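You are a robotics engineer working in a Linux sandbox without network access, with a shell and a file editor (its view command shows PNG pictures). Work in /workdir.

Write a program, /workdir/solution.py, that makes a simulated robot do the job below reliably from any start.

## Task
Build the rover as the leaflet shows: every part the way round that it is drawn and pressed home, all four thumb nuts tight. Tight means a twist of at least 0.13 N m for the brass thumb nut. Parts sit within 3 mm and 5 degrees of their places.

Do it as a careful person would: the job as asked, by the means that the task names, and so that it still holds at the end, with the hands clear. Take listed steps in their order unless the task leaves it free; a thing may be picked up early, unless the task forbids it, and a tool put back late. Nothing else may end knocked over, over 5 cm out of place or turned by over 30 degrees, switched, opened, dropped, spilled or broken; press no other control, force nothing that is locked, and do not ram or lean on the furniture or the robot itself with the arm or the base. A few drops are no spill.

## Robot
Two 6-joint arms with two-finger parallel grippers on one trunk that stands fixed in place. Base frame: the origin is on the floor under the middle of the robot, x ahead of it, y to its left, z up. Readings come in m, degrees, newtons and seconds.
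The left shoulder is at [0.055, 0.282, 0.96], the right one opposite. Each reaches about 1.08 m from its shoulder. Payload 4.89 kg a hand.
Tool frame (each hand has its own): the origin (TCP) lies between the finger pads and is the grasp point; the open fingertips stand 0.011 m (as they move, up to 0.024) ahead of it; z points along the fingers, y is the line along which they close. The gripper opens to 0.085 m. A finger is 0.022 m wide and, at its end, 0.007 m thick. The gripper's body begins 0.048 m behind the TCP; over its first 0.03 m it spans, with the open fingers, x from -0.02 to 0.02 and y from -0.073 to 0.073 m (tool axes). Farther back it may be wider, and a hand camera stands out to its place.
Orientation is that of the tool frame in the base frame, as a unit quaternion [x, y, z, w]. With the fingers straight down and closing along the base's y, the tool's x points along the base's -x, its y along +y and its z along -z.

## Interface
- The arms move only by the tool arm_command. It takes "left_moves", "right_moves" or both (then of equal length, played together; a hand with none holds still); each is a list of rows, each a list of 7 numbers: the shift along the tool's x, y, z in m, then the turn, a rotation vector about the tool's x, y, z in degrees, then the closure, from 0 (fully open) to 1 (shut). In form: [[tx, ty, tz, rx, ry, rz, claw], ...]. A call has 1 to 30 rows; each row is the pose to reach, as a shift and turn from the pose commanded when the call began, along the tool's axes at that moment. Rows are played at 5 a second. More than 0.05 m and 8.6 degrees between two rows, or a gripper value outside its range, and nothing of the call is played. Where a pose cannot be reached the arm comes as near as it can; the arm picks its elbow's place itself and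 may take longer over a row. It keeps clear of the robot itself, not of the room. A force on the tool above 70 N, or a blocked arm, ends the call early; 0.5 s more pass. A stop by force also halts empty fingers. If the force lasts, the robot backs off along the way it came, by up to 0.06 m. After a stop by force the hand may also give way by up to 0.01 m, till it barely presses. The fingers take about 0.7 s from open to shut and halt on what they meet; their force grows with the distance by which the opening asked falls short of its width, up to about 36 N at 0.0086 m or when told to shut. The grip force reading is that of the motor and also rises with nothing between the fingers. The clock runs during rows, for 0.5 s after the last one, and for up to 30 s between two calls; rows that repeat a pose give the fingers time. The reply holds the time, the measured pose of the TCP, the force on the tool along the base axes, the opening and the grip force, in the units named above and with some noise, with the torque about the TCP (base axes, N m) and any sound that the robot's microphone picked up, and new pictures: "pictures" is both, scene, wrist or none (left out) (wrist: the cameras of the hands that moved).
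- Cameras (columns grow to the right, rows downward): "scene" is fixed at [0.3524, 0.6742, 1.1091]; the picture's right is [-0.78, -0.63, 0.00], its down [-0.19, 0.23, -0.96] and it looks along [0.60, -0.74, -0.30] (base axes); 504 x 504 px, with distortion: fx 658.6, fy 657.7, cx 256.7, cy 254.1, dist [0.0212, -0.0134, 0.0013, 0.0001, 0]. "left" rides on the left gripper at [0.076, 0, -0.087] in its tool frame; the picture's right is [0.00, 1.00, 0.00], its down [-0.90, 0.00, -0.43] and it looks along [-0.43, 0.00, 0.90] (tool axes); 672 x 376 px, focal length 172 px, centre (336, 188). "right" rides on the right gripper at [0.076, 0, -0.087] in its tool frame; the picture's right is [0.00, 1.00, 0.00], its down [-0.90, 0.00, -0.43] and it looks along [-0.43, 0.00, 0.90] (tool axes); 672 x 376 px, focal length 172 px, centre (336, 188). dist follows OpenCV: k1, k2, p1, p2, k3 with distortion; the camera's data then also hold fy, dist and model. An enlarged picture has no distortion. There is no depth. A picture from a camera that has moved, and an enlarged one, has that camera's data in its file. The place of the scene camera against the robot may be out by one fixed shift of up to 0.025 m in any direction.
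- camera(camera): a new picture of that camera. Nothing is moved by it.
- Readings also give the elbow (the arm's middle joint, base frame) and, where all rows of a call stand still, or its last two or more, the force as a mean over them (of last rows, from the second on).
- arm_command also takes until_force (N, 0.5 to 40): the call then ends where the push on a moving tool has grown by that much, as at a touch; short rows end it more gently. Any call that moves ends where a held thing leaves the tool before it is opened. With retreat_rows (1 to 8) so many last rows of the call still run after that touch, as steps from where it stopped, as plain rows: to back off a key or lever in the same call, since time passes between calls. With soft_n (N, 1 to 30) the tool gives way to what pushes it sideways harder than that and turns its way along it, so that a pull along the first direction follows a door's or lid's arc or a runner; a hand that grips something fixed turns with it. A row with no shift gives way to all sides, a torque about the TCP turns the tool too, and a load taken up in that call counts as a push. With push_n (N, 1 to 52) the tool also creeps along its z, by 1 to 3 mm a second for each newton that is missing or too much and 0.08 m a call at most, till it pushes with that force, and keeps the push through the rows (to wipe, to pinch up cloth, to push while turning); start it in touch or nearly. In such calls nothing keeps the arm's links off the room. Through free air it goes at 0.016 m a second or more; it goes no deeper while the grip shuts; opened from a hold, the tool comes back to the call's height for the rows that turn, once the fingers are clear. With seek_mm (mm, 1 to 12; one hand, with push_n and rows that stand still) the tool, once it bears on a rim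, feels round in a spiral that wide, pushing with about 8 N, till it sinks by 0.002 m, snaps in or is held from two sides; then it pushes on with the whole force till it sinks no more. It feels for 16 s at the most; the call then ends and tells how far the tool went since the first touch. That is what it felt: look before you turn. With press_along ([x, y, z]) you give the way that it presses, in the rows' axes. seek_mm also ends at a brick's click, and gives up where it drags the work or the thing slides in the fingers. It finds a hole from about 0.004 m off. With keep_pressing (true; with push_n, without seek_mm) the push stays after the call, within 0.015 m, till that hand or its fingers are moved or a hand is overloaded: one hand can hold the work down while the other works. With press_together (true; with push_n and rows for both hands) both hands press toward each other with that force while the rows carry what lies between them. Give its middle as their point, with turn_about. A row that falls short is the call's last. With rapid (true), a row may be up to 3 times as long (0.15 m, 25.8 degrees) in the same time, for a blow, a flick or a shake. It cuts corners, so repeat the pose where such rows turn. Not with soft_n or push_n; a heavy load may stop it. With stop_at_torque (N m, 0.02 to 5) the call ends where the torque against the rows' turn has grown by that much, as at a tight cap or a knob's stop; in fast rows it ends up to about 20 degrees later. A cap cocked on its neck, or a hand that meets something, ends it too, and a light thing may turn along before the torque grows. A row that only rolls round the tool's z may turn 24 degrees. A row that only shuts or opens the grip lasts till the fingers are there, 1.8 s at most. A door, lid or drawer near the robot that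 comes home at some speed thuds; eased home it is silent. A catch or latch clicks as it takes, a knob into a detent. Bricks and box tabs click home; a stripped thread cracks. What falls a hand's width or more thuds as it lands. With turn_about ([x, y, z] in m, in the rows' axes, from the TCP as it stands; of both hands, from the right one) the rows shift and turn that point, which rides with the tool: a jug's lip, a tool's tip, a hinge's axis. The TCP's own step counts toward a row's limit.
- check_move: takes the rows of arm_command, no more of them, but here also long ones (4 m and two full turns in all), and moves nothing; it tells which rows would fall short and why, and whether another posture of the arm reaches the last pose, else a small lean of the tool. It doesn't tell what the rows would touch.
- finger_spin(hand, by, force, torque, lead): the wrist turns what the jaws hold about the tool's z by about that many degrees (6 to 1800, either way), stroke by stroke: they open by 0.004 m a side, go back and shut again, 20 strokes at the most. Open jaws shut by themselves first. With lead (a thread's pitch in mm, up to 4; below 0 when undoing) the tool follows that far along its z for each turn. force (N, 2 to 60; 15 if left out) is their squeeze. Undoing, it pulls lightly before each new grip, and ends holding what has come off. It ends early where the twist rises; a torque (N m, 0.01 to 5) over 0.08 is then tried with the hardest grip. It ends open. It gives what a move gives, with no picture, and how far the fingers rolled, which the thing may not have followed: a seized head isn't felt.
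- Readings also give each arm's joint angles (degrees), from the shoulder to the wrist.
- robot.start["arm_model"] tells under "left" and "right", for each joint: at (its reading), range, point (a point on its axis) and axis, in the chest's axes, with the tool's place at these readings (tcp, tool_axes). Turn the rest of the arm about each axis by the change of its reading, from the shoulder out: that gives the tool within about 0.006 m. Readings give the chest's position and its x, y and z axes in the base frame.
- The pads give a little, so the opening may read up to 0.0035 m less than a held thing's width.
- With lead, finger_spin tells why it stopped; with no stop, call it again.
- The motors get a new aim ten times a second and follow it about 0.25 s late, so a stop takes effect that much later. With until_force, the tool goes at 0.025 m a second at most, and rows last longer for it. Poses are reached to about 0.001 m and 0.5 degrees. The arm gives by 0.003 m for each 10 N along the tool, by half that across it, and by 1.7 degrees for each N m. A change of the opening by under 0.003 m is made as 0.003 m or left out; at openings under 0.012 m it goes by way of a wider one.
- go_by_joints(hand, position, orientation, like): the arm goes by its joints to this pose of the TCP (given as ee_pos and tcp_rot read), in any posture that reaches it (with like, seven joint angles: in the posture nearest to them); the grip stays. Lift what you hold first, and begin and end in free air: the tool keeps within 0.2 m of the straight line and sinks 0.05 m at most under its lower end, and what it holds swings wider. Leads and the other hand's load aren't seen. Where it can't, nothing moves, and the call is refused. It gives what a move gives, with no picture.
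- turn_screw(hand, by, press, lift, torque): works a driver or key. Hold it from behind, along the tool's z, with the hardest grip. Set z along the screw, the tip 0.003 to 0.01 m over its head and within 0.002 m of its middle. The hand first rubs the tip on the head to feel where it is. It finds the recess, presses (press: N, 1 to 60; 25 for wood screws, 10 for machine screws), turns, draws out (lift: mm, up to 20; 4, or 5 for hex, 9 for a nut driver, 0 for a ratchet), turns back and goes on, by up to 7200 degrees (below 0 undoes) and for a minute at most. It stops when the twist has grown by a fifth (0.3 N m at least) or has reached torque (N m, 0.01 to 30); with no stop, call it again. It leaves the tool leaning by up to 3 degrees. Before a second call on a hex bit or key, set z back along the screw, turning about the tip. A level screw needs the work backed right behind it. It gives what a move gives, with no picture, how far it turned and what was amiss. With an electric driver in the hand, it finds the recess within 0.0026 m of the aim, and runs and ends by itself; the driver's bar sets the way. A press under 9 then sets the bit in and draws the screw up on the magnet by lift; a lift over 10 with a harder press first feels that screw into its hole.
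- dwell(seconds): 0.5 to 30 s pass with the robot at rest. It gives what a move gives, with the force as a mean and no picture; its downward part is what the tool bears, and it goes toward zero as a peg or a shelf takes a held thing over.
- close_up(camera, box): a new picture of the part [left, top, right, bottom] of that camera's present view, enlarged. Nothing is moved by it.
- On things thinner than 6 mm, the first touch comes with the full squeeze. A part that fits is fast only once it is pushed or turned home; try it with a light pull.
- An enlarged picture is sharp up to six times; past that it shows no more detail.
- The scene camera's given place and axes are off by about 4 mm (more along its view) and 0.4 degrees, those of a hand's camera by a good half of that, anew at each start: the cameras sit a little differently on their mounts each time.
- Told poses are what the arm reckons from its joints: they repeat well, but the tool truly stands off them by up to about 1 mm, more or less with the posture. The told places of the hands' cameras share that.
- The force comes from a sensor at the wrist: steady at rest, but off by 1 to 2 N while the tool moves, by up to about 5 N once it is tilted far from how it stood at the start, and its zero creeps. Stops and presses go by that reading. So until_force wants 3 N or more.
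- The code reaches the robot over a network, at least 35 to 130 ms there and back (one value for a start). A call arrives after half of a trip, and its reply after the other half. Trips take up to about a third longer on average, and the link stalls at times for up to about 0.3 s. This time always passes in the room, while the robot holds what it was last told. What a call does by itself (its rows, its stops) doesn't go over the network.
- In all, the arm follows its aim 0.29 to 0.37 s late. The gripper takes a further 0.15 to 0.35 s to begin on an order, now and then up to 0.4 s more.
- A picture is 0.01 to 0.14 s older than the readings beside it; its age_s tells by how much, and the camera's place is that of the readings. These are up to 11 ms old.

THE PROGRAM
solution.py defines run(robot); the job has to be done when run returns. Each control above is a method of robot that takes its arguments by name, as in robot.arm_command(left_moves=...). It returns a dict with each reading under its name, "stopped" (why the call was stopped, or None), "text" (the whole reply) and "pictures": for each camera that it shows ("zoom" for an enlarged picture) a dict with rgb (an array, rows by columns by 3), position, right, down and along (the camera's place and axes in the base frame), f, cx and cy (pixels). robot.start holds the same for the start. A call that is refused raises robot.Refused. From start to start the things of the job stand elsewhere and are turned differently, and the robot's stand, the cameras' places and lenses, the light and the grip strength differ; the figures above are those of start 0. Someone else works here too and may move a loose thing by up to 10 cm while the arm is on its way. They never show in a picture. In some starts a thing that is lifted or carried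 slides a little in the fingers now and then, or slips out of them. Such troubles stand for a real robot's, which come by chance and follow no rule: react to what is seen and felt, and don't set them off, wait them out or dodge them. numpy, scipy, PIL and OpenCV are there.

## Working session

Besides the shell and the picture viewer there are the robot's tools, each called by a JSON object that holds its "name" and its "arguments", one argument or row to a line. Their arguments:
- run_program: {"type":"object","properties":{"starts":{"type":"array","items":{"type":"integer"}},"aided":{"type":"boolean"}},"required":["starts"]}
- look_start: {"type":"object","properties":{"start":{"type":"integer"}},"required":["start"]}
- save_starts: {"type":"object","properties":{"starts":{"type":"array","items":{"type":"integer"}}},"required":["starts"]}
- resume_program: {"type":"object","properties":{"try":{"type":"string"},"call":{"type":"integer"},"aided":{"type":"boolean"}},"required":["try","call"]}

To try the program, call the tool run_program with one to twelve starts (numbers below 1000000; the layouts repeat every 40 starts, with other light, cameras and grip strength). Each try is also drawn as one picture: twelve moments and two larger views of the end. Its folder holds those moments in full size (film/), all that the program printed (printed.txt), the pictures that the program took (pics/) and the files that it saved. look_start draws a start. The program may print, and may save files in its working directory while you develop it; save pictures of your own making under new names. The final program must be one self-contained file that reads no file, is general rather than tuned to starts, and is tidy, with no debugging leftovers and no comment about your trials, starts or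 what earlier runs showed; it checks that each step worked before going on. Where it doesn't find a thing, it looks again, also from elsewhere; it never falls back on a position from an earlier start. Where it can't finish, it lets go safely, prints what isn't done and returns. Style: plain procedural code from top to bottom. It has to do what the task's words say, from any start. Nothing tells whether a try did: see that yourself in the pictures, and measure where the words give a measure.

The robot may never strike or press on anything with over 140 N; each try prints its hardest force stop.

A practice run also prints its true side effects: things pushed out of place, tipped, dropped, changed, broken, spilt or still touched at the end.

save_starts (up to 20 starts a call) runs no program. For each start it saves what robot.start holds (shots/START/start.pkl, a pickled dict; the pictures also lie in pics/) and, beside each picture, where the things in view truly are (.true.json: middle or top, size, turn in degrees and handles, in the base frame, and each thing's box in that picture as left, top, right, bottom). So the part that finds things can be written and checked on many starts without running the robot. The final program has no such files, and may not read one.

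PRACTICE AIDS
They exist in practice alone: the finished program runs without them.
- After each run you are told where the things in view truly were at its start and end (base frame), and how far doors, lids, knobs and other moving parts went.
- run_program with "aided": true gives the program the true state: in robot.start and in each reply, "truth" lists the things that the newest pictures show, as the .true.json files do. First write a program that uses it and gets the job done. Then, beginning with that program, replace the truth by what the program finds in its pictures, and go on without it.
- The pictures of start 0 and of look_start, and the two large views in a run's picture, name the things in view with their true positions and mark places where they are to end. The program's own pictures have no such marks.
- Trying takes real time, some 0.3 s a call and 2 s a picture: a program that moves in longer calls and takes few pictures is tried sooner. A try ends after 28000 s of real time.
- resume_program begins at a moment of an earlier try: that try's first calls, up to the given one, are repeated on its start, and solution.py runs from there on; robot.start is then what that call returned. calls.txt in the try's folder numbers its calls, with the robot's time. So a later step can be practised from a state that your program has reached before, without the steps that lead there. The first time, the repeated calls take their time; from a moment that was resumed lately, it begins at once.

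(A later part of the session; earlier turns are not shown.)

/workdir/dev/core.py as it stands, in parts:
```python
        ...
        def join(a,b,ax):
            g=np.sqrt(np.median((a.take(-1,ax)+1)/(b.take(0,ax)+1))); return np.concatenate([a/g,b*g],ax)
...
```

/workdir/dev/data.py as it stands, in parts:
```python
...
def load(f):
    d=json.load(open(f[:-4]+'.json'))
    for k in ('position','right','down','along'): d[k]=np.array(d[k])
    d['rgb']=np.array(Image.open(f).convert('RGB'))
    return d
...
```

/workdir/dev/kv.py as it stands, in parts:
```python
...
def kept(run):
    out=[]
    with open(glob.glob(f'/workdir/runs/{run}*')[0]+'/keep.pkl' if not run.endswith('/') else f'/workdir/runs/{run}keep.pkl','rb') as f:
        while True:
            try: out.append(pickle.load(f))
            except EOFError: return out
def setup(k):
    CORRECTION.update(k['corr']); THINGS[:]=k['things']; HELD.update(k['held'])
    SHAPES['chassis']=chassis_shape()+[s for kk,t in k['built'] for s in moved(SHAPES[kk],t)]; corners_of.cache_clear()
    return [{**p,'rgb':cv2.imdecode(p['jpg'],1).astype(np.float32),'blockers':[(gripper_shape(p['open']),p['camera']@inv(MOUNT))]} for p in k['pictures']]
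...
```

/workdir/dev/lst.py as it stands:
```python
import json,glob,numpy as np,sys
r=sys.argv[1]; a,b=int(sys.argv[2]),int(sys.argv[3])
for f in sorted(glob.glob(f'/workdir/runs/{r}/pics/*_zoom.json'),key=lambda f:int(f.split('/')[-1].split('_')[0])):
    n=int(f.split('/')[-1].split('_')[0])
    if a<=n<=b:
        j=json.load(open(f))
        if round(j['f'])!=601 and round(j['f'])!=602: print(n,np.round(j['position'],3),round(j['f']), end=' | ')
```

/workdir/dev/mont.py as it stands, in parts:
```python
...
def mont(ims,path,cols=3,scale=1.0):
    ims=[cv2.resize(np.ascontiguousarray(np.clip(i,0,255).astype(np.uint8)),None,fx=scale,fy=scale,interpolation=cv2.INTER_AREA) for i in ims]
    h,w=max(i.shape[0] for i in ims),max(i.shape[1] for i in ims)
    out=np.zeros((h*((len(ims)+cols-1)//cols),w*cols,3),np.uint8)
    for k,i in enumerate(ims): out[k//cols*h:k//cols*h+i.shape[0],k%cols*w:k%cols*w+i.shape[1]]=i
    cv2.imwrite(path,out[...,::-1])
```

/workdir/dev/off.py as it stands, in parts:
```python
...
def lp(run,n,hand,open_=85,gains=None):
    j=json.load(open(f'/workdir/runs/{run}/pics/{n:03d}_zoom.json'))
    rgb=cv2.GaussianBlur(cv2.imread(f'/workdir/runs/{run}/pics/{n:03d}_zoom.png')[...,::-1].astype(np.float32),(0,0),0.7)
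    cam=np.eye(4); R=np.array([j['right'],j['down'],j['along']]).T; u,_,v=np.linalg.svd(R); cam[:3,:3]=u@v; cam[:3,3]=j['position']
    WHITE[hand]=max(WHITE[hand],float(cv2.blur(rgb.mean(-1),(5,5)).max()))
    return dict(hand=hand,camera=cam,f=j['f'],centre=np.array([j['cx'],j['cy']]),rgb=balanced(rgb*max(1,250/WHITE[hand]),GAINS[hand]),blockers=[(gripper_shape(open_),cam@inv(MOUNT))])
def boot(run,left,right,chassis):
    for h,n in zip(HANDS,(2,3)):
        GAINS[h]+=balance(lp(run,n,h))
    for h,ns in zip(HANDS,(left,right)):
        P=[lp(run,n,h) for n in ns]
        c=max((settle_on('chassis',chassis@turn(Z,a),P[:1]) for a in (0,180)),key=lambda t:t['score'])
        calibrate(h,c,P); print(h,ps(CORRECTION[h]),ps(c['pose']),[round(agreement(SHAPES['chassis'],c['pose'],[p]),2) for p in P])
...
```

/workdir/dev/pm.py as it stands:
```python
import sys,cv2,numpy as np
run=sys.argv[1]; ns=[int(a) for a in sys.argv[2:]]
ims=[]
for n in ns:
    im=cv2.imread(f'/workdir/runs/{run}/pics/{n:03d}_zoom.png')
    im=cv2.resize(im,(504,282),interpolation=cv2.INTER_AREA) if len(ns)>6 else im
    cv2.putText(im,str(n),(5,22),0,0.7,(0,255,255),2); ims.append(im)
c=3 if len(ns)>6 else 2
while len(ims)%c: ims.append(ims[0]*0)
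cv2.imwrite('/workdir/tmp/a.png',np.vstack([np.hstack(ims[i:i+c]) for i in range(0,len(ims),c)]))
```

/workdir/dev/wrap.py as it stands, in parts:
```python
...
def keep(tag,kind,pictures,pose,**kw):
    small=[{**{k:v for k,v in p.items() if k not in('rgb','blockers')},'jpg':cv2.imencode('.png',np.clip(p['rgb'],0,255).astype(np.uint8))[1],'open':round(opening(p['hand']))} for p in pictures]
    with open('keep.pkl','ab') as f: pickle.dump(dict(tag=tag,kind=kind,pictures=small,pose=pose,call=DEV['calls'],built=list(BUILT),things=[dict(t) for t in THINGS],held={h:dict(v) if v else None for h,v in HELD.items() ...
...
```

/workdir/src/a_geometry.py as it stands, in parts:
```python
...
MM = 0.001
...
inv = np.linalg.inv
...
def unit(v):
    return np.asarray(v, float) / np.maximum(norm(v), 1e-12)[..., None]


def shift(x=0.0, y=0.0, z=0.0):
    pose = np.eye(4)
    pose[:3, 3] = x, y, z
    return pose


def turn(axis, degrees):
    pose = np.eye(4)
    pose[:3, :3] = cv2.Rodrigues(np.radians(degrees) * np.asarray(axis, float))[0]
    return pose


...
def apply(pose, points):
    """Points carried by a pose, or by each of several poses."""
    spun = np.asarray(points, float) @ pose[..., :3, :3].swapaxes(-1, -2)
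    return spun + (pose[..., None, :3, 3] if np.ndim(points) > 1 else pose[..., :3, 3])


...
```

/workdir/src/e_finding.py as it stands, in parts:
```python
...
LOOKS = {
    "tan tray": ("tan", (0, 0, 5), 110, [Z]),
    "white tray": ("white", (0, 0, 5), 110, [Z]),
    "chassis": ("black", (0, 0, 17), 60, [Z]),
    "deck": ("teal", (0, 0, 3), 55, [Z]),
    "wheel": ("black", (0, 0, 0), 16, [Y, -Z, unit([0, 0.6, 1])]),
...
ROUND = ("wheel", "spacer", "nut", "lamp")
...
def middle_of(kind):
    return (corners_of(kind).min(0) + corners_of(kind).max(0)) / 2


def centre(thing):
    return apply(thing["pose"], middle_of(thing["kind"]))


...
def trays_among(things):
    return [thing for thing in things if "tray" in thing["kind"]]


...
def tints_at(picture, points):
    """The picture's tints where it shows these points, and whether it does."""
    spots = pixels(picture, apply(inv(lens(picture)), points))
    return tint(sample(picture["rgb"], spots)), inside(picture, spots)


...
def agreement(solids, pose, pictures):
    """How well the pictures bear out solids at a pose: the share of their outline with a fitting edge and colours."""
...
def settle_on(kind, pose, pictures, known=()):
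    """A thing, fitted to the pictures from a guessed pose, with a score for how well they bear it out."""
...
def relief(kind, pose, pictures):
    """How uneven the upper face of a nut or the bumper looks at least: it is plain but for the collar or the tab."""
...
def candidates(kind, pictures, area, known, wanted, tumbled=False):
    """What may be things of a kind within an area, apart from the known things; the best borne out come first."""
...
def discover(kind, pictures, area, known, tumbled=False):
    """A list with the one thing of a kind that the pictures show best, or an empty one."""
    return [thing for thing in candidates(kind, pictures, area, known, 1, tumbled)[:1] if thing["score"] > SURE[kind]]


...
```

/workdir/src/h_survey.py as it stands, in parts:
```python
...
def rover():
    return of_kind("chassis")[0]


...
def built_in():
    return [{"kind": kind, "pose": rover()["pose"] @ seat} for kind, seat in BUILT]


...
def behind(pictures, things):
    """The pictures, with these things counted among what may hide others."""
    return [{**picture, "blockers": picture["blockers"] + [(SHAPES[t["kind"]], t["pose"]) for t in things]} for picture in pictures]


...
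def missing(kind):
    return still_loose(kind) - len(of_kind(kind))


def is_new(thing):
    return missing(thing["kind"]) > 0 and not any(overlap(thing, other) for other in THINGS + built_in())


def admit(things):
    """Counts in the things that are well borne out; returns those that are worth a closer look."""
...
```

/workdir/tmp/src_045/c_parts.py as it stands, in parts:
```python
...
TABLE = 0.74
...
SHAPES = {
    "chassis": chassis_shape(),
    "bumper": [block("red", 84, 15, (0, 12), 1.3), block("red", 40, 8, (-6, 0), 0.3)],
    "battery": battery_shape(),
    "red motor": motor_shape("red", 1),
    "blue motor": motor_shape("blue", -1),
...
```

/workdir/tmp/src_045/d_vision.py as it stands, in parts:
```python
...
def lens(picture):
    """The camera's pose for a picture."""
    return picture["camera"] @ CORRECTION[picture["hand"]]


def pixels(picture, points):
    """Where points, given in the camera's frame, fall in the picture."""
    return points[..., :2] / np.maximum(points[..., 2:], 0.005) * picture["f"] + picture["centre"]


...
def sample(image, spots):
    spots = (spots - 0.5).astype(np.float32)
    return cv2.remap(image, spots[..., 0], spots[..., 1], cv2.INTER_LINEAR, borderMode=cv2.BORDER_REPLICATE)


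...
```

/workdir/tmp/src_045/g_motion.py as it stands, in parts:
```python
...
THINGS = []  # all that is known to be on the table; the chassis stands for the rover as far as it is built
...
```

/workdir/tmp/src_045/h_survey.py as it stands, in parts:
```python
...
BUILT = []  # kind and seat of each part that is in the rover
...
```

```bash
cd /workdir/dev && cat > t52.py <<'EOF'
from off import *
def fmt(ts): return ' '.join('%s(%.0f,%.0f,%.0f)%.2f'%(t['kind'][:3],*centre(t)*1e3,t['score']) for t in ts)
for run in sorted(glob.glob('/workdir/runs/*/keep.pkl')):
    r=run.split('/')[-2]
    if int(r[:3]) not in (32,33,40,41,44) or r in ('033_start57','041_start79'): continue
    for k in kept(r+'/'):
        if k['tag']=='stock' and k['earlier'] and (hash(k['call'])%2==int(sys.argv[1])):
            out=[]
            for mode in 'ab':
                P=setup(k); BUILT[:]=k['built']; THINGS[:]=[dict(t) for t in k['things']]
                LOOKS['chassis']=("teal",(0,-8,48),55,[Z]) if any(b=='deck' for b,_ in BUILT) else ("black",(0,0,17),60,[Z])
                tr=trays_among(THINGS); middle=(tr[0]['pose']+tr[1]['pose'])[:3,3]/2
                area=middle+0.015*Z,np.array([0.22,0.48])
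                if mode=='b': P=behind(P,[rover()])
                d=admit([settle_on(t['kind'],t['pose'],P,THINGS) for t in k['earlier']]); n=len(THINGS)
                for kind in [*LOOKS,'spacer']:
                    if missing(kind): d+=admit(candidates(kind,P,area,THINGS+built_in(),missing(kind)+1))[:4]
                out.append('%d new: %s | doubt: %s'%(n,fmt(THINGS[n:]),fmt([t for t in d if is_new(t)])))
            print(r,k['call'],out[0],'\n      ','SAME' if out[0]==out[1] else out[1],flush=True)
EOF
(timeout 500 python t52.py 0 > ../tmp/o0.txt 2>&1 &  timeout 500 python t52.py 1 > ../tmp/o1.txt 2>&1; wait); cat ../tmp/o0.txt ../tmp/o1.txt | paste - - | grep -vc SAME;  cat ../tmp/o0.txt ../tmp/o1.txt | paste - - | grep -c SAME; cat ../tmp/o0.txt ../tmp/o1.txt | paste - - | grep -v SAME | tr '\t' '\n'
```

```text
9
46
032_start120 126 20 new: bat(818,-47,748)0.40 | doubt: spa(949,143,761)0.32 spa(949,143,762)0.32 spa(873,223,762)0.22 spa(872,324,760)0.22 spa(1059,102,751)0.20 
       20 new: bat(817,-50,756)0.47 | doubt: spa(949,143,761)0.32 spa(949,143,762)0.32 spa(873,223,762)0.22 spa(872,324,760)0.22 spa(1059,102,751)0.20
033_start72 322 12 new:  | doubt: spa(813,339,760)0.33 spa(813,339,760)0.34 spa(1000,236,749)0.31 spa(825,332,760)0.20 
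       12 new:  | doubt: spa(813,339,760)0.33 spa(813,339,760)0.34 spa(1000,236,749)0.31 spa(814,17,757)0.26 spa(825,332,760)0.20
040_start187 738 7 new:  | doubt: nut(873,-381,747)0.20 nut(835,-393,753)0.19 nut(678,66,751)0.19 
       7 new:  | doubt: nut(873,-381,747)0.20 nut(835,-393,753)0.19
032_start120 625 12 new:  | doubt: spa(850,215,752)0.34 spa(787,1,759)0.32 
       12 new:  | doubt: spa(850,215,752)0.34 spa(787,-1,757)0.31 spa(865,-1,755)0.29
040_start187 697 7 new:  | doubt: nut(682,68,746)0.25 
       7 new:  | doubt: 
040_start187 839 7 new:  | doubt: nut(836,-393,748)0.21 nut(874,-383,746)0.20 nut(678,67,747)0.19 
       7 new:  | doubt: nut(836,-393,748)0.21 nut(874,-383,746)0.20
040_start187 875 7 new:  | doubt: nut(750,158,752)0.20 nut(836,-396,745)0.19 
       7 new:  | doubt: nut(836,-396,745)0.19
041_start51 115 18 new: bat(732,20,749)0.36 boa(728,-289,759)0.29 | doubt: lam(792,-216,756)0.27 spa(637,280,756)0.32 lam(792,-216,756)0.27 spa(638,280,756)0.31 
       18 new: bat(729,7,748)0.37 boa(728,-289,759)0.29 | doubt: lam(792,-216,756)0.27 spa(637,280,756)0.32 lam(792,-216,756)0.27 spa(638,280,756)0.31
044_start56 245 14 new: whe(725,-200,758)0.64 | doubt: spa(638,103,757)0.32 nut(926,-532,748)0.23 nut(766,-69,746)0.19 spa(637,103,756)0.32 
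       14 new: whe(725,-200,758)0.64 | doubt: spa(638,103,757)0.32 nut(926,-532,748)0.23 spa(637,103,756)0.32
```

```bash
cd /workdir/dev && cat > t53.py <<'EOF'
from off import *
import collections
res=collections.defaultdict(list)
for i,run in enumerate(sorted(glob.glob('/workdir/runs/*/keep.pkl'))):
    r=run.split('/')[-2]
    if int(r[:3]) not in (32,33,40,41,44) or i%2!=int(sys.argv[1]): continue
    for k in kept(r+'/'):
        if k['tag']!='examine' or k['kind'] in ('chassis','spacer','bumper'): continue
        kind=k['kind']; P=setup(k); pose=k['pose']; m=shift(*middle_of(kind))
        s0=agreement(SHAPES[kind],pose,P)
        if kind=='nut':
            if abs(pose[2,2])>.7: res['nut relief'].append((relief('nut',pose,P),r,k['call'],round(pose[2,2],1)))
            continue
        alts={'z':(kind,pose@m@turn(Z,180)@inv(m)),'x':(kind,pose@m@turn(X,180)@inv(m)),'y':(kind,pose@m@turn(Y,180)@inv(m))}
        if kind in ROUND: alts={'x':alts['x'] if kind!='wheel' else (kind,pose@turn(X,180))}
        if 'motor' in kind: alts['other']=('red motor' if 'blue' in kind else 'blue motor',pose)
        for n,(kk,p) in alts.items():
            t=settle_on(kk,p,P,[t for t in THINGS if 'tray' in t['kind']])
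            res[kind+' '+n].append((t['score']/s0,r,k['call'],round(s0,2)))
pickle.dump(res,open('/workdir/tmp/r%s.pkl'%sys.argv[1],'wb'))
EOF
(timeout 550 python t53.py 0 & timeout 550 python t53.py 1; wait); python - <<'EOF'
import pickle,collections
a=pickle.load(open('/workdir/tmp/r0.pkl','rb')); b=pickle.load(open('/workdir/tmp/r1.pkl','rb'))
for k in sorted(set(a)|set(b)):
    v=sorted(a[k]+b[k],reverse=True)
    print(k,len(v),' '.join('%.2f(%s c%d %s)'%(x[0],x[1].replace('_start','/'),x[2],x[3]) for x in v[:(14 if 'nut' in k else 3)]),'median %.2f'%v[len(v)//2][0])
EOF
cd ..; python dev/pm.py 045_start99 739 741 742 777
```

```text
battery x 35 0.19(041/79 c62 0.58) 0.19(033/66 c63 0.57) 0.19(032/54 c80 0.62) median 0.17
battery y 35 1.05(044/68 c63 0.59) 1.04(044/62 c106 0.64) 1.04(044/62 c63 0.63) median 1.02
battery z 35 0.19(033/66 c63 0.57) 0.19(041/79 c62 0.58) 0.19(032/54 c80 0.62) median 0.17
blue motor other 39 0.32(041/59 c177 0.72) 0.32(032/54 c178 0.68) 0.31(041/43 c186 0.7) median 0.30
blue motor x 39 0.38(044/50 c215 0.66) 0.34(040/41 c56 0.63) 0.31(044/68 c147 0.69) median 0.22
blue motor y 39 0.76(033/66 c160 0.67) 0.72(044/50 c215 0.66) 0.72(041/49 c168 0.7) median 0.66
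blue motor z 39 0.16(044/50 c215 0.66) 0.16(033/66 c160 0.67) 0.15(040/187 c146 0.69) median 0.14
board x 30 0.75(041/53 c547 0.39) 0.69(033/66 c620 0.44) 0.66(041/59 c550 0.43) median 0.56
board y 30 0.73(041/53 c547 0.39) 0.67(033/66 c620 0.44) 0.66(041/59 c550 0.43) median 0.55
board z 30 0.67(041/53 c547 0.39) 0.67(044/44 c566 0.39) 0.67(033/72 c590 0.45) median 0.63
deck x 32 1.13(044/45 c340 0.61) 1.11(032/70 c372 0.53) 1.11(040/160 c328 0.61) median 1.07
deck y 32 1.25(044/45 c340 0.61) 1.25(041/64 c324 0.62) 1.23(041/53 c52 0.53) median 1.19
deck z 32 0.74(044/45 c340 0.61) 0.74(041/53 c52 0.53) 0.73(033/72 c373 0.6) median 0.71
lamp x 43 0.19(033/72 c656 0.57) 0.16(044/60 c738 0.61) 0.16(032/54 c618 0.52) median 0.10
nut relief 175 0.45(044/60 c464 -1.0) 0.45(044/60 c522 -1.0) 0.43(040/187 c412 -1.0) 0.35(044/46 c460 -0.9) 0.27(040/187 c550 -1.0) 0.24(040/187 c469 -0.8) 0.23(040/187 c884 -0.9) 0.17(040/187 c848 -0.8) 0.17(040/187 c747 -0.9) 0.14(040/187 c586 -0.7) 0.06(041/53 c349 1.0) 0.06(040/187 c618 1.0) 0.05(041/53 c335 0.9) 0.04(044/48 c352 1.0) median 0.01
red motor other 31 0.32(044/60 c137 0.72) 0.32(044/50 c192 0.59) 0.31(032/70 c156 0.69) median 0.29
red motor x 31 0.25(044/50 c192 0.59) 0.24(032/70 c156 0.69) 0.24(033/66 c138 0.64) median 0.21
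red motor y 31 0.72(044/60 c137 0.72) 0.69(041/53 c139 0.65) 0.68(032/70 c156 0.69) median 0.63
red motor z 31 0.15(040/160 c151 0.73) 0.15(041/59 c155 0.68) 0.15(041/43 c163 0.72) median 0.13
sensor x 51 0.24(041/53 c581 0.66) 0.24(033/72 c625 0.65) 0.20(044/60 c705 0.67) median 0.12
sensor y 51 0.47(041/59 c623 0.63) 0.32(040/76 c549 0.59) 0.31(044/62 c640 0.6) median 0.22
sensor z 51 0.52(044/56 c682 0.49) 0.49(044/45 c576 0.59) 0.47(033/66 c654 0.52) median 0.32
wheel x 64 0.98(044/69 c247 0.6) 0.97(041/53 c185 0.58) 0.97(044/68 c170 0.73) median 0.95
```

View /workdir/tmp/a.png

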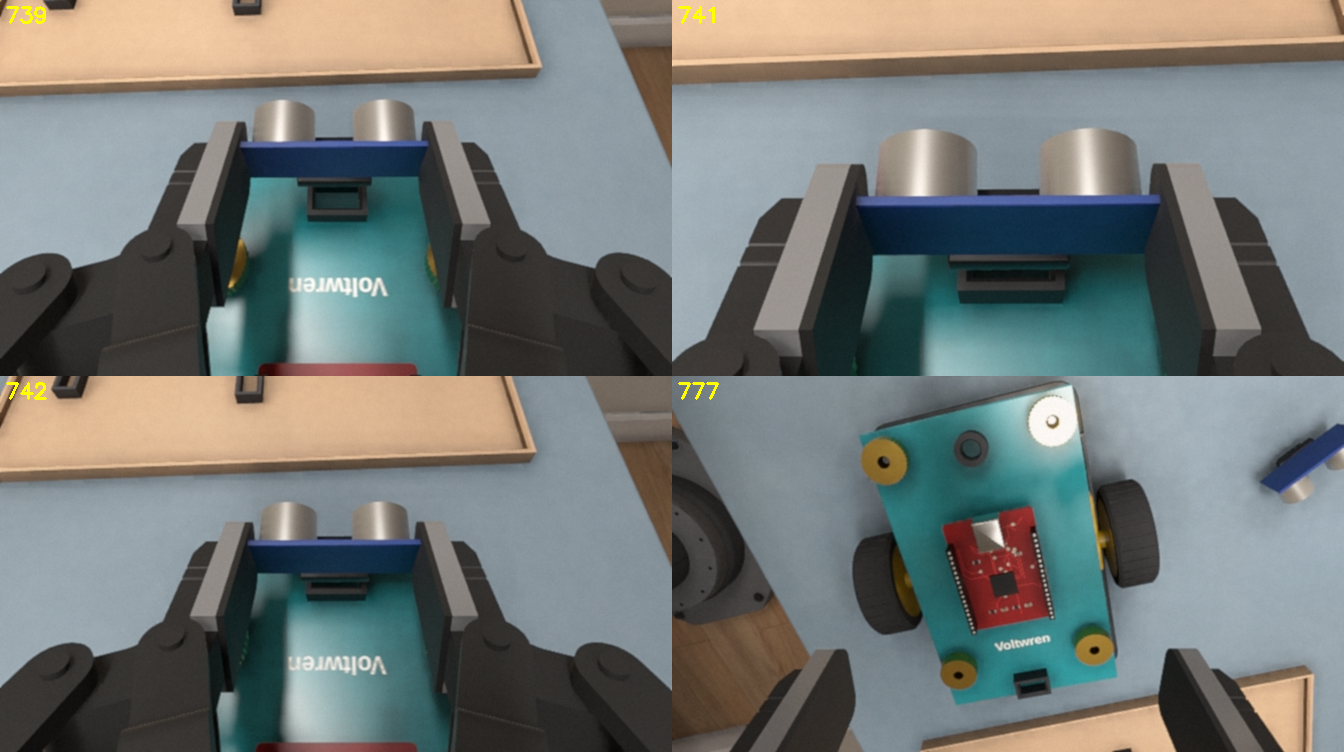

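```bash
cd /workdir && python dev/lst.py 045_start74 80 225; python dev/pm.py 045_start74 86 133 136 138 140 176 178 180 184 190 199 309
```

```text
80 [ 0.647 -0.008  0.894] 240 | 86 [0.456 0.359 0.933] 715 | 88 [0.586 0.286 0.932] 712 | 91 [0.467 0.36  0.897] 812 | 129 [0.78  0.255 0.937] 926 | 131 [0.675 0.15  0.937] 928 | 133 [0.498 0.038 0.99 ] 451 | 136 [0.653 0.129 0.989] 449 | 138 [0.591 0.25  0.937] 713 | 140 [0.487 0.145 0.936] 712 | 143 [0.604 0.233 0.888] 774 | 174 [0.651 0.129 0.989] 449 | 176 [0.499 0.04  0.99 ] 451 | 178 [0.39  0.144 0.934] 714 | 180 [0.52  0.218 0.935] 715 | 184 [0.586 0.085 0.84 ] 759 | 190 [0.742 0.016 0.898] 823 | 196 [0.668 0.111 0.93 ] 718 | 199 [ 0.742 -0.017  0.929] 713 | 201 [0.666 0.071 0.891] 810 | 206 [0.529 0.112 0.916] 817 | 207 [0.529 0.112 0.917] 555 | 210 [0.529 0.111 0.886] 817 | 211 [0.529 0.111 0.886] 466 | 219 [0.528 0.111 0.914] 547 | 223 [0.529 0.112 0.926] 581 | 224 [0.529 0.112 0.926] 1029 | 
```

View /workdir/tmp/a.png

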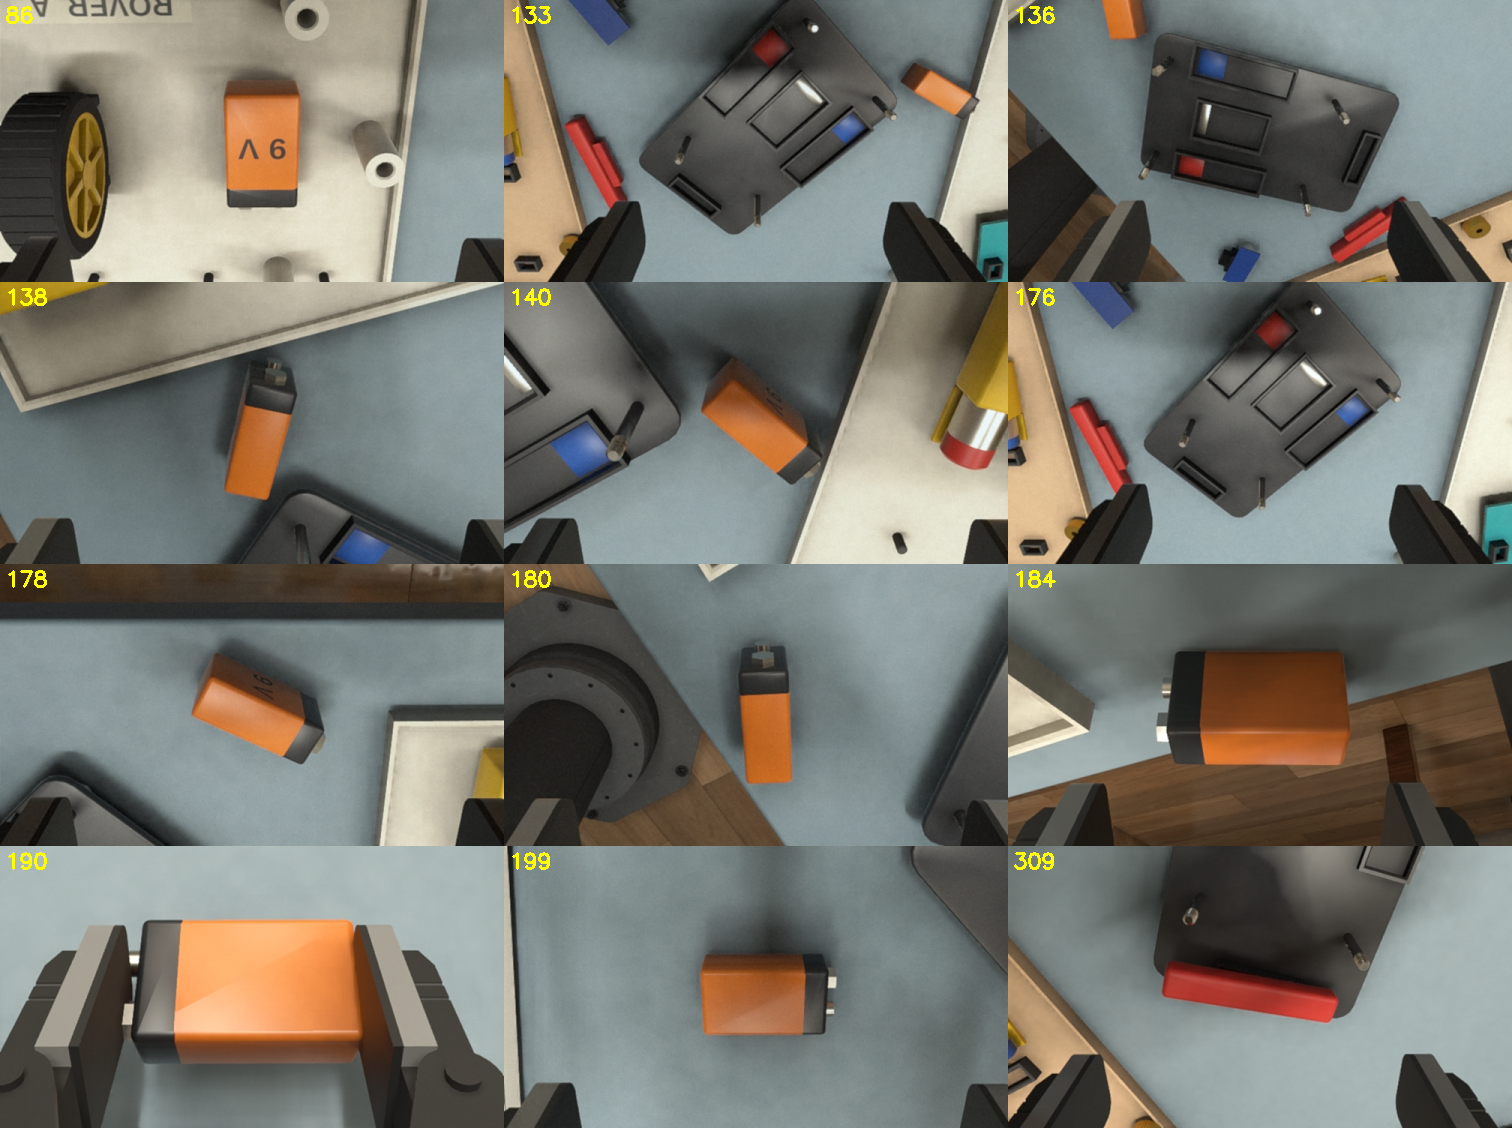

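```bash
cd /workdir/dev; cat > t54.py <<'EOF'
from off import *
def rel(face,pose,p):
    light = tints_at(p, apply(pose, np.stack(np.broadcast_arrays(*face), -1) * MM))[0][..., 2]
    return np.percentile(np.ptp(light - ndimage.gaussian_filter1d(light, 3, mode="nearest"), axis=1), 80)
def lab(pose,P):
    o=[]
    for p in P:
        v=unit(apply(inv(pose),lens(p)[:3,3])-middle_of('battery'))[2]
        o.append('%.2f:%.2f/%.2f'%(v,rel((np.linspace(-9,9,24),np.linspace(0,10,11)[:,None],17*(v>0)),pose,p),rel((np.linspace(-8,8,11)[:,None],np.linspace(-3,14,24),17*(v>0)),pose,p)))
    return ' '.join(o)
R='045_start74'
ns=sorted(int(f.split('/')[-1].split('_')[0]) for f in glob.glob(f'/workdir/runs/{R}/pics/*_zoom.json'))
boot(R,ns[2:5],ns[5:8],shift(.649,.04,TABLE)@turn(Z,-95))
ims=[]
for pair,h in (((86,88),'left'),((138,140),'left'),((178,180),'left'),((196,199),'left')):
    P=[lp(R,n,h) for n in pair]
    rays=[(lens(p)[:3,3],lens(p)[:3,:3]@unit([*(np.array([336,188])-p['centre'])/p['f'],1])) for p in P]
    pt=rays[0][0]+rays[0][1]*(0.752-rays[0][0][2])/rays[0][1][2]
    t=discover('battery',P,(pt,0.03),[])[0]; print(pair,ps(t['pose']),t['score'],lab(t['pose'],P))
    for p in P:
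        v=unit(apply(inv(t['pose']),lens(p)[:3,3])-middle_of('battery'))[2]
        g=np.stack(np.broadcast_arrays(np.linspace(-13,13,130),np.linspace(24,-24,240)[:,None],17*(v>0)),-1)*MM
        ims.append(sample(p['rgb'],pixels(p,apply(inv(lens(p))@t['pose'],g))))
mont(ims,'/workdir/tmp/a.png',8,1.3)
o=[]
for i,run in enumerate(sorted(glob.glob('/workdir/runs/*/keep.pkl'))):
    r=run.split('/')[-2]
    if int(r[:3]) <29: continue
    for k in kept(r+'/'):
        if k['tag']=='examine' and k['kind']=='battery': o.append(r[4:]+' up%.1f '%k['pose'][2,2]+lab(k['pose'],setup(k)))
print('\n'.join(' | '.join(o[i:i+3]) for i in range(0,len(o),3)))
EOF
python t54.py
```

```text
left [-2.8 -2.   1.5] [-0.02  0.   -0.26] [649.5  40.4 740. ] [85.35 -0.   -0.  ] [np.float64(0.52), np.float64(0.56), np.float64(0.5)]
right [ 2.1 -1.   0.4] [-0.09 -0.14  0.05] [649.3  37.5 740. ] [85.52  0.   -0.  ] [np.float64(0.52), np.float64(0.55), np.float64(0.53)]
(86, 88) [542.9 360.2 744.8] [90.46  0.29 -0.91] 0.6419510408194627 0.89:0.62/0.50 0.90:0.71/0.63
(138, 140) [561.3 170.7 752.7] [152.02   0.04 -89.68] 0.5588803605981784 -0.10:0.09/0.09 -0.30:0.22/0.22
(178, 180) [468.5 147.5 753.1] [152.94  -0.32 -89.6 ] 0.6281873715380489 -0.38:0.30/0.33 0.02:0.03/0.04
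(196, 199) [741.6  70.  740.3] [-89.89   0.02  -0.17] 0.6233437264720564 0.90:0.04/0.04 0.90:0.06/0.05
start40 up1.0 0.91:0.58/0.50 0.90:0.69/0.65 | start47 up1.0 0.90:0.68/0.52 0.89:0.71/0.62 | start52 up1.0 0.91:0.65/0.47 0.90:0.63/0.48
start55 up1.0 0.90:0.67/0.53 0.91:0.59/0.51 | start65 up1.0 0.90:0.67/0.45 0.90:0.68/0.58 | start67 up1.0 0.91:0.76/0.64 0.90:0.71/0.57
start71 up1.0 0.91:0.62/0.53 0.90:0.71/0.63 | start73 up1.0 0.91:0.56/0.42 0.90:0.59/0.46 | start120 up1.0 0.92:0.59/0.52 0.91:0.64/0.59
start54 up1.0 0.91:0.48/0.40 0.92:0.59/0.50 | start70 up1.0 0.90:0.65/0.48 0.91:0.63/0.47 | start75 up1.0 0.90:0.51/0.39 0.90:0.67/0.53
start57 up1.0 0.91:0.68/0.59 0.91:0.65/0.51 | start58 up1.0 0.91:0.63/0.49 0.91:0.65/0.54 | start66 up1.0 0.91:0.67/0.53 0.90:0.66/0.60
start72 up1.0 0.90:0.57/0.45 0.90:0.56/0.51 | start160 up1.0 0.91:0.63/0.52 0.90:0.62/0.59 | start187 up1.0 0.90:0.82/0.76 0.90:0.70/0.64
start41 up1.0 0.92:0.63/0.47 0.87:0.65/0.52 | start76 up1.0 0.91:0.64/0.45 0.90:0.70/0.63 | start43 up1.0 0.91:0.59/0.46 0.90:0.72/0.61
start49 up1.0 0.90:0.63/0.40 0.90:0.65/0.54 | start51 up1.0 0.91:0.61/0.55 0.90:0.70/0.66 | start53 up1.0 0.92:0.54/0.40 0.90:0.58/0.47
start59 up1.0 0.91:0.75/0.56 0.90:0.58/0.43 | start63 up1.0 0.91:0.69/0.55 0.90:0.66/0.57 | start64 up1.0 0.90:0.63/0.53 0.89:0.59/0.50
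start79 up1.0 0.91:0.59/0.49 0.90:0.49/0.39 | start42 up1.0 0.91:0.46/0.39 0.92:0.62/0.54 | start44 up1.0 0.90:0.63/0.50 0.90:0.63/0.59
start45 up1.0 0.91:0.68/0.47 0.90:0.51/0.46 | start45 up1.0 0.90:0.65/0.45 0.90:0.59/0.51 | start46 up1.0 0.90:0.76/0.60 0.91:0.58/0.51
start48 up1.0 0.91:0.59/0.42 0.88:0.59/0.51 | start50 up1.0 0.90:0.72/0.58 0.90:0.66/0.51 | start56 up1.0 0.89:0.62/0.50 0.91:0.72/0.66
start60 up1.0 0.90:0.62/0.46 0.90:0.65/0.53 | start61 up1.0 0.89:0.73/0.56 0.90:0.68/0.60 | start61 up1.0 0.90:0.74/0.57 0.91:0.65/0.47
start62 up1.0 0.91:0.74/0.62 0.90:0.67/0.53 | start62 up1.0 0.90:0.63/0.56 0.90:0.59/0.46 | start68 up1.0 0.91:0.86/0.75 0.91:0.70/0.60
start69 up1.0 0.91:0.60/0.52 0.90:0.66/0.59
```

View /workdir/tmp/a.png

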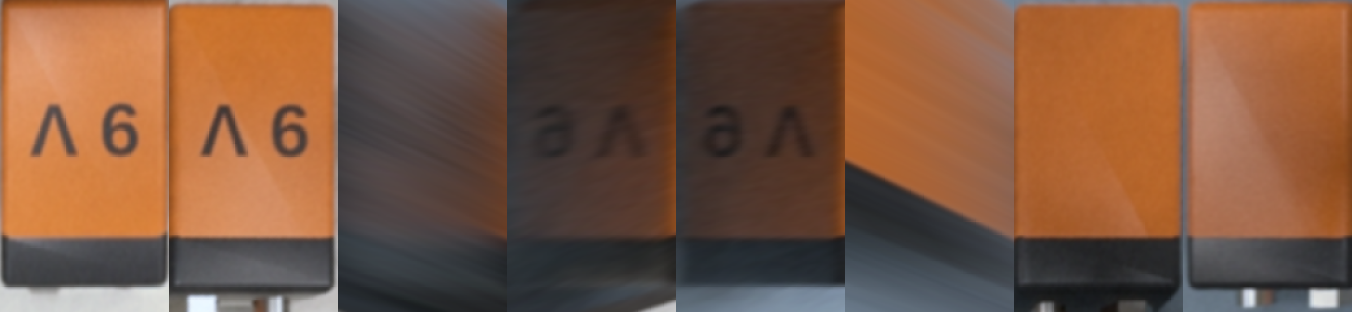

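```bash
cd /workdir && wc -l src/*.py && cat dev/t54.py
```

```text
   114 src/a_geometry.py
   101 src/b_solids.py
   159 src/c_parts.py
   191 src/d_vision.py
   332 src/e_finding.py
   319 src/f_planning.py
   219 src/g_motion.py
   187 src/h_survey.py
   463 src/i_handling.py
   151 src/j_job.py
  2236 total
from off import *
def rel(face,pose,p):
    light = tints_at(p, apply(pose, np.stack(np.broadcast_arrays(*face), -1) * MM))[0][..., 2]
    return np.percentile(np.ptp(light - ndimage.gaussian_filter1d(light, 3, mode="nearest"), axis=1), 80)
def lab(pose,P):
    o=[]
    for p in P:
        v=unit(apply(inv(pose),lens(p)[:3,3])-middle_of('battery'))[2]
        o.append('%.2f:%.2f/%.2f'%(v,rel((np.linspace(-9,9,24),np.linspace(0,10,11)[:,None],17*(v>0)),pose,p),rel((np.linspace(-8,8,11)[:,None],np.linspace(-3,14,24),17*(v>0)),pose,p)))
    return ' '.join(o)
R='045_start74'
ns=sorted(int(f.split('/')[-1].split('_')[0]) for f in glob.glob(f'/workdir/runs/{R}/pics/*_zoom.json'))
boot(R,ns[2:5],ns[5:8],shift(.649,.04,TABLE)@turn(Z,-95))
ims=[]
for pair,h in (((86,88),'left'),((138,140),'left'),((178,180),'left'),((196,199),'left')):
    P=[lp(R,n,h) for n in pair]
    rays=[(lens(p)[:3,3],lens(p)[:3,:3]@unit([*(np.array([336,188])-p['centre'])/p['f'],1])) for p in P]
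    pt=rays[0][0]+rays[0][1]*(0.752-rays[0][0][2])/rays[0][1][2]
    t=discover('battery',P,(pt,0.03),[])[0]; print(pair,ps(t['pose']),t['score'],lab(t['pose'],P))
    for p in P:
        v=unit(apply(inv(t['pose']),lens(p)[:3,3])-middle_of('battery'))[2]
        g=np.stack(np.broadcast_arrays(np.linspace(-13,13,130),np.linspace(24,-24,240)[:,None],17*(v>0)),-1)*MM
        ims.append(sample(p['rgb'],pixels(p,apply(inv(lens(p))@t['pose'],g))))
mont(ims,'/workdir/tmp/a.png',8,1.3)
o=[]
for i,run in enumerate(sorted(glob.glob('/workdir/runs/*/keep.pkl'))):
    r=run.split('/')[-2]
    if int(r[:3]) <29: continue
    for k in kept(r+'/'):
        if k['tag']=='examine' and k['kind']=='battery': o.append(r[4:]+' up%.1f '%k['pose'][2,2]+lab(k['pose'],setup(k)))
print('\n'.join(' | '.join(o[i:i+3]) for i in range(0,len(o),3)))
```

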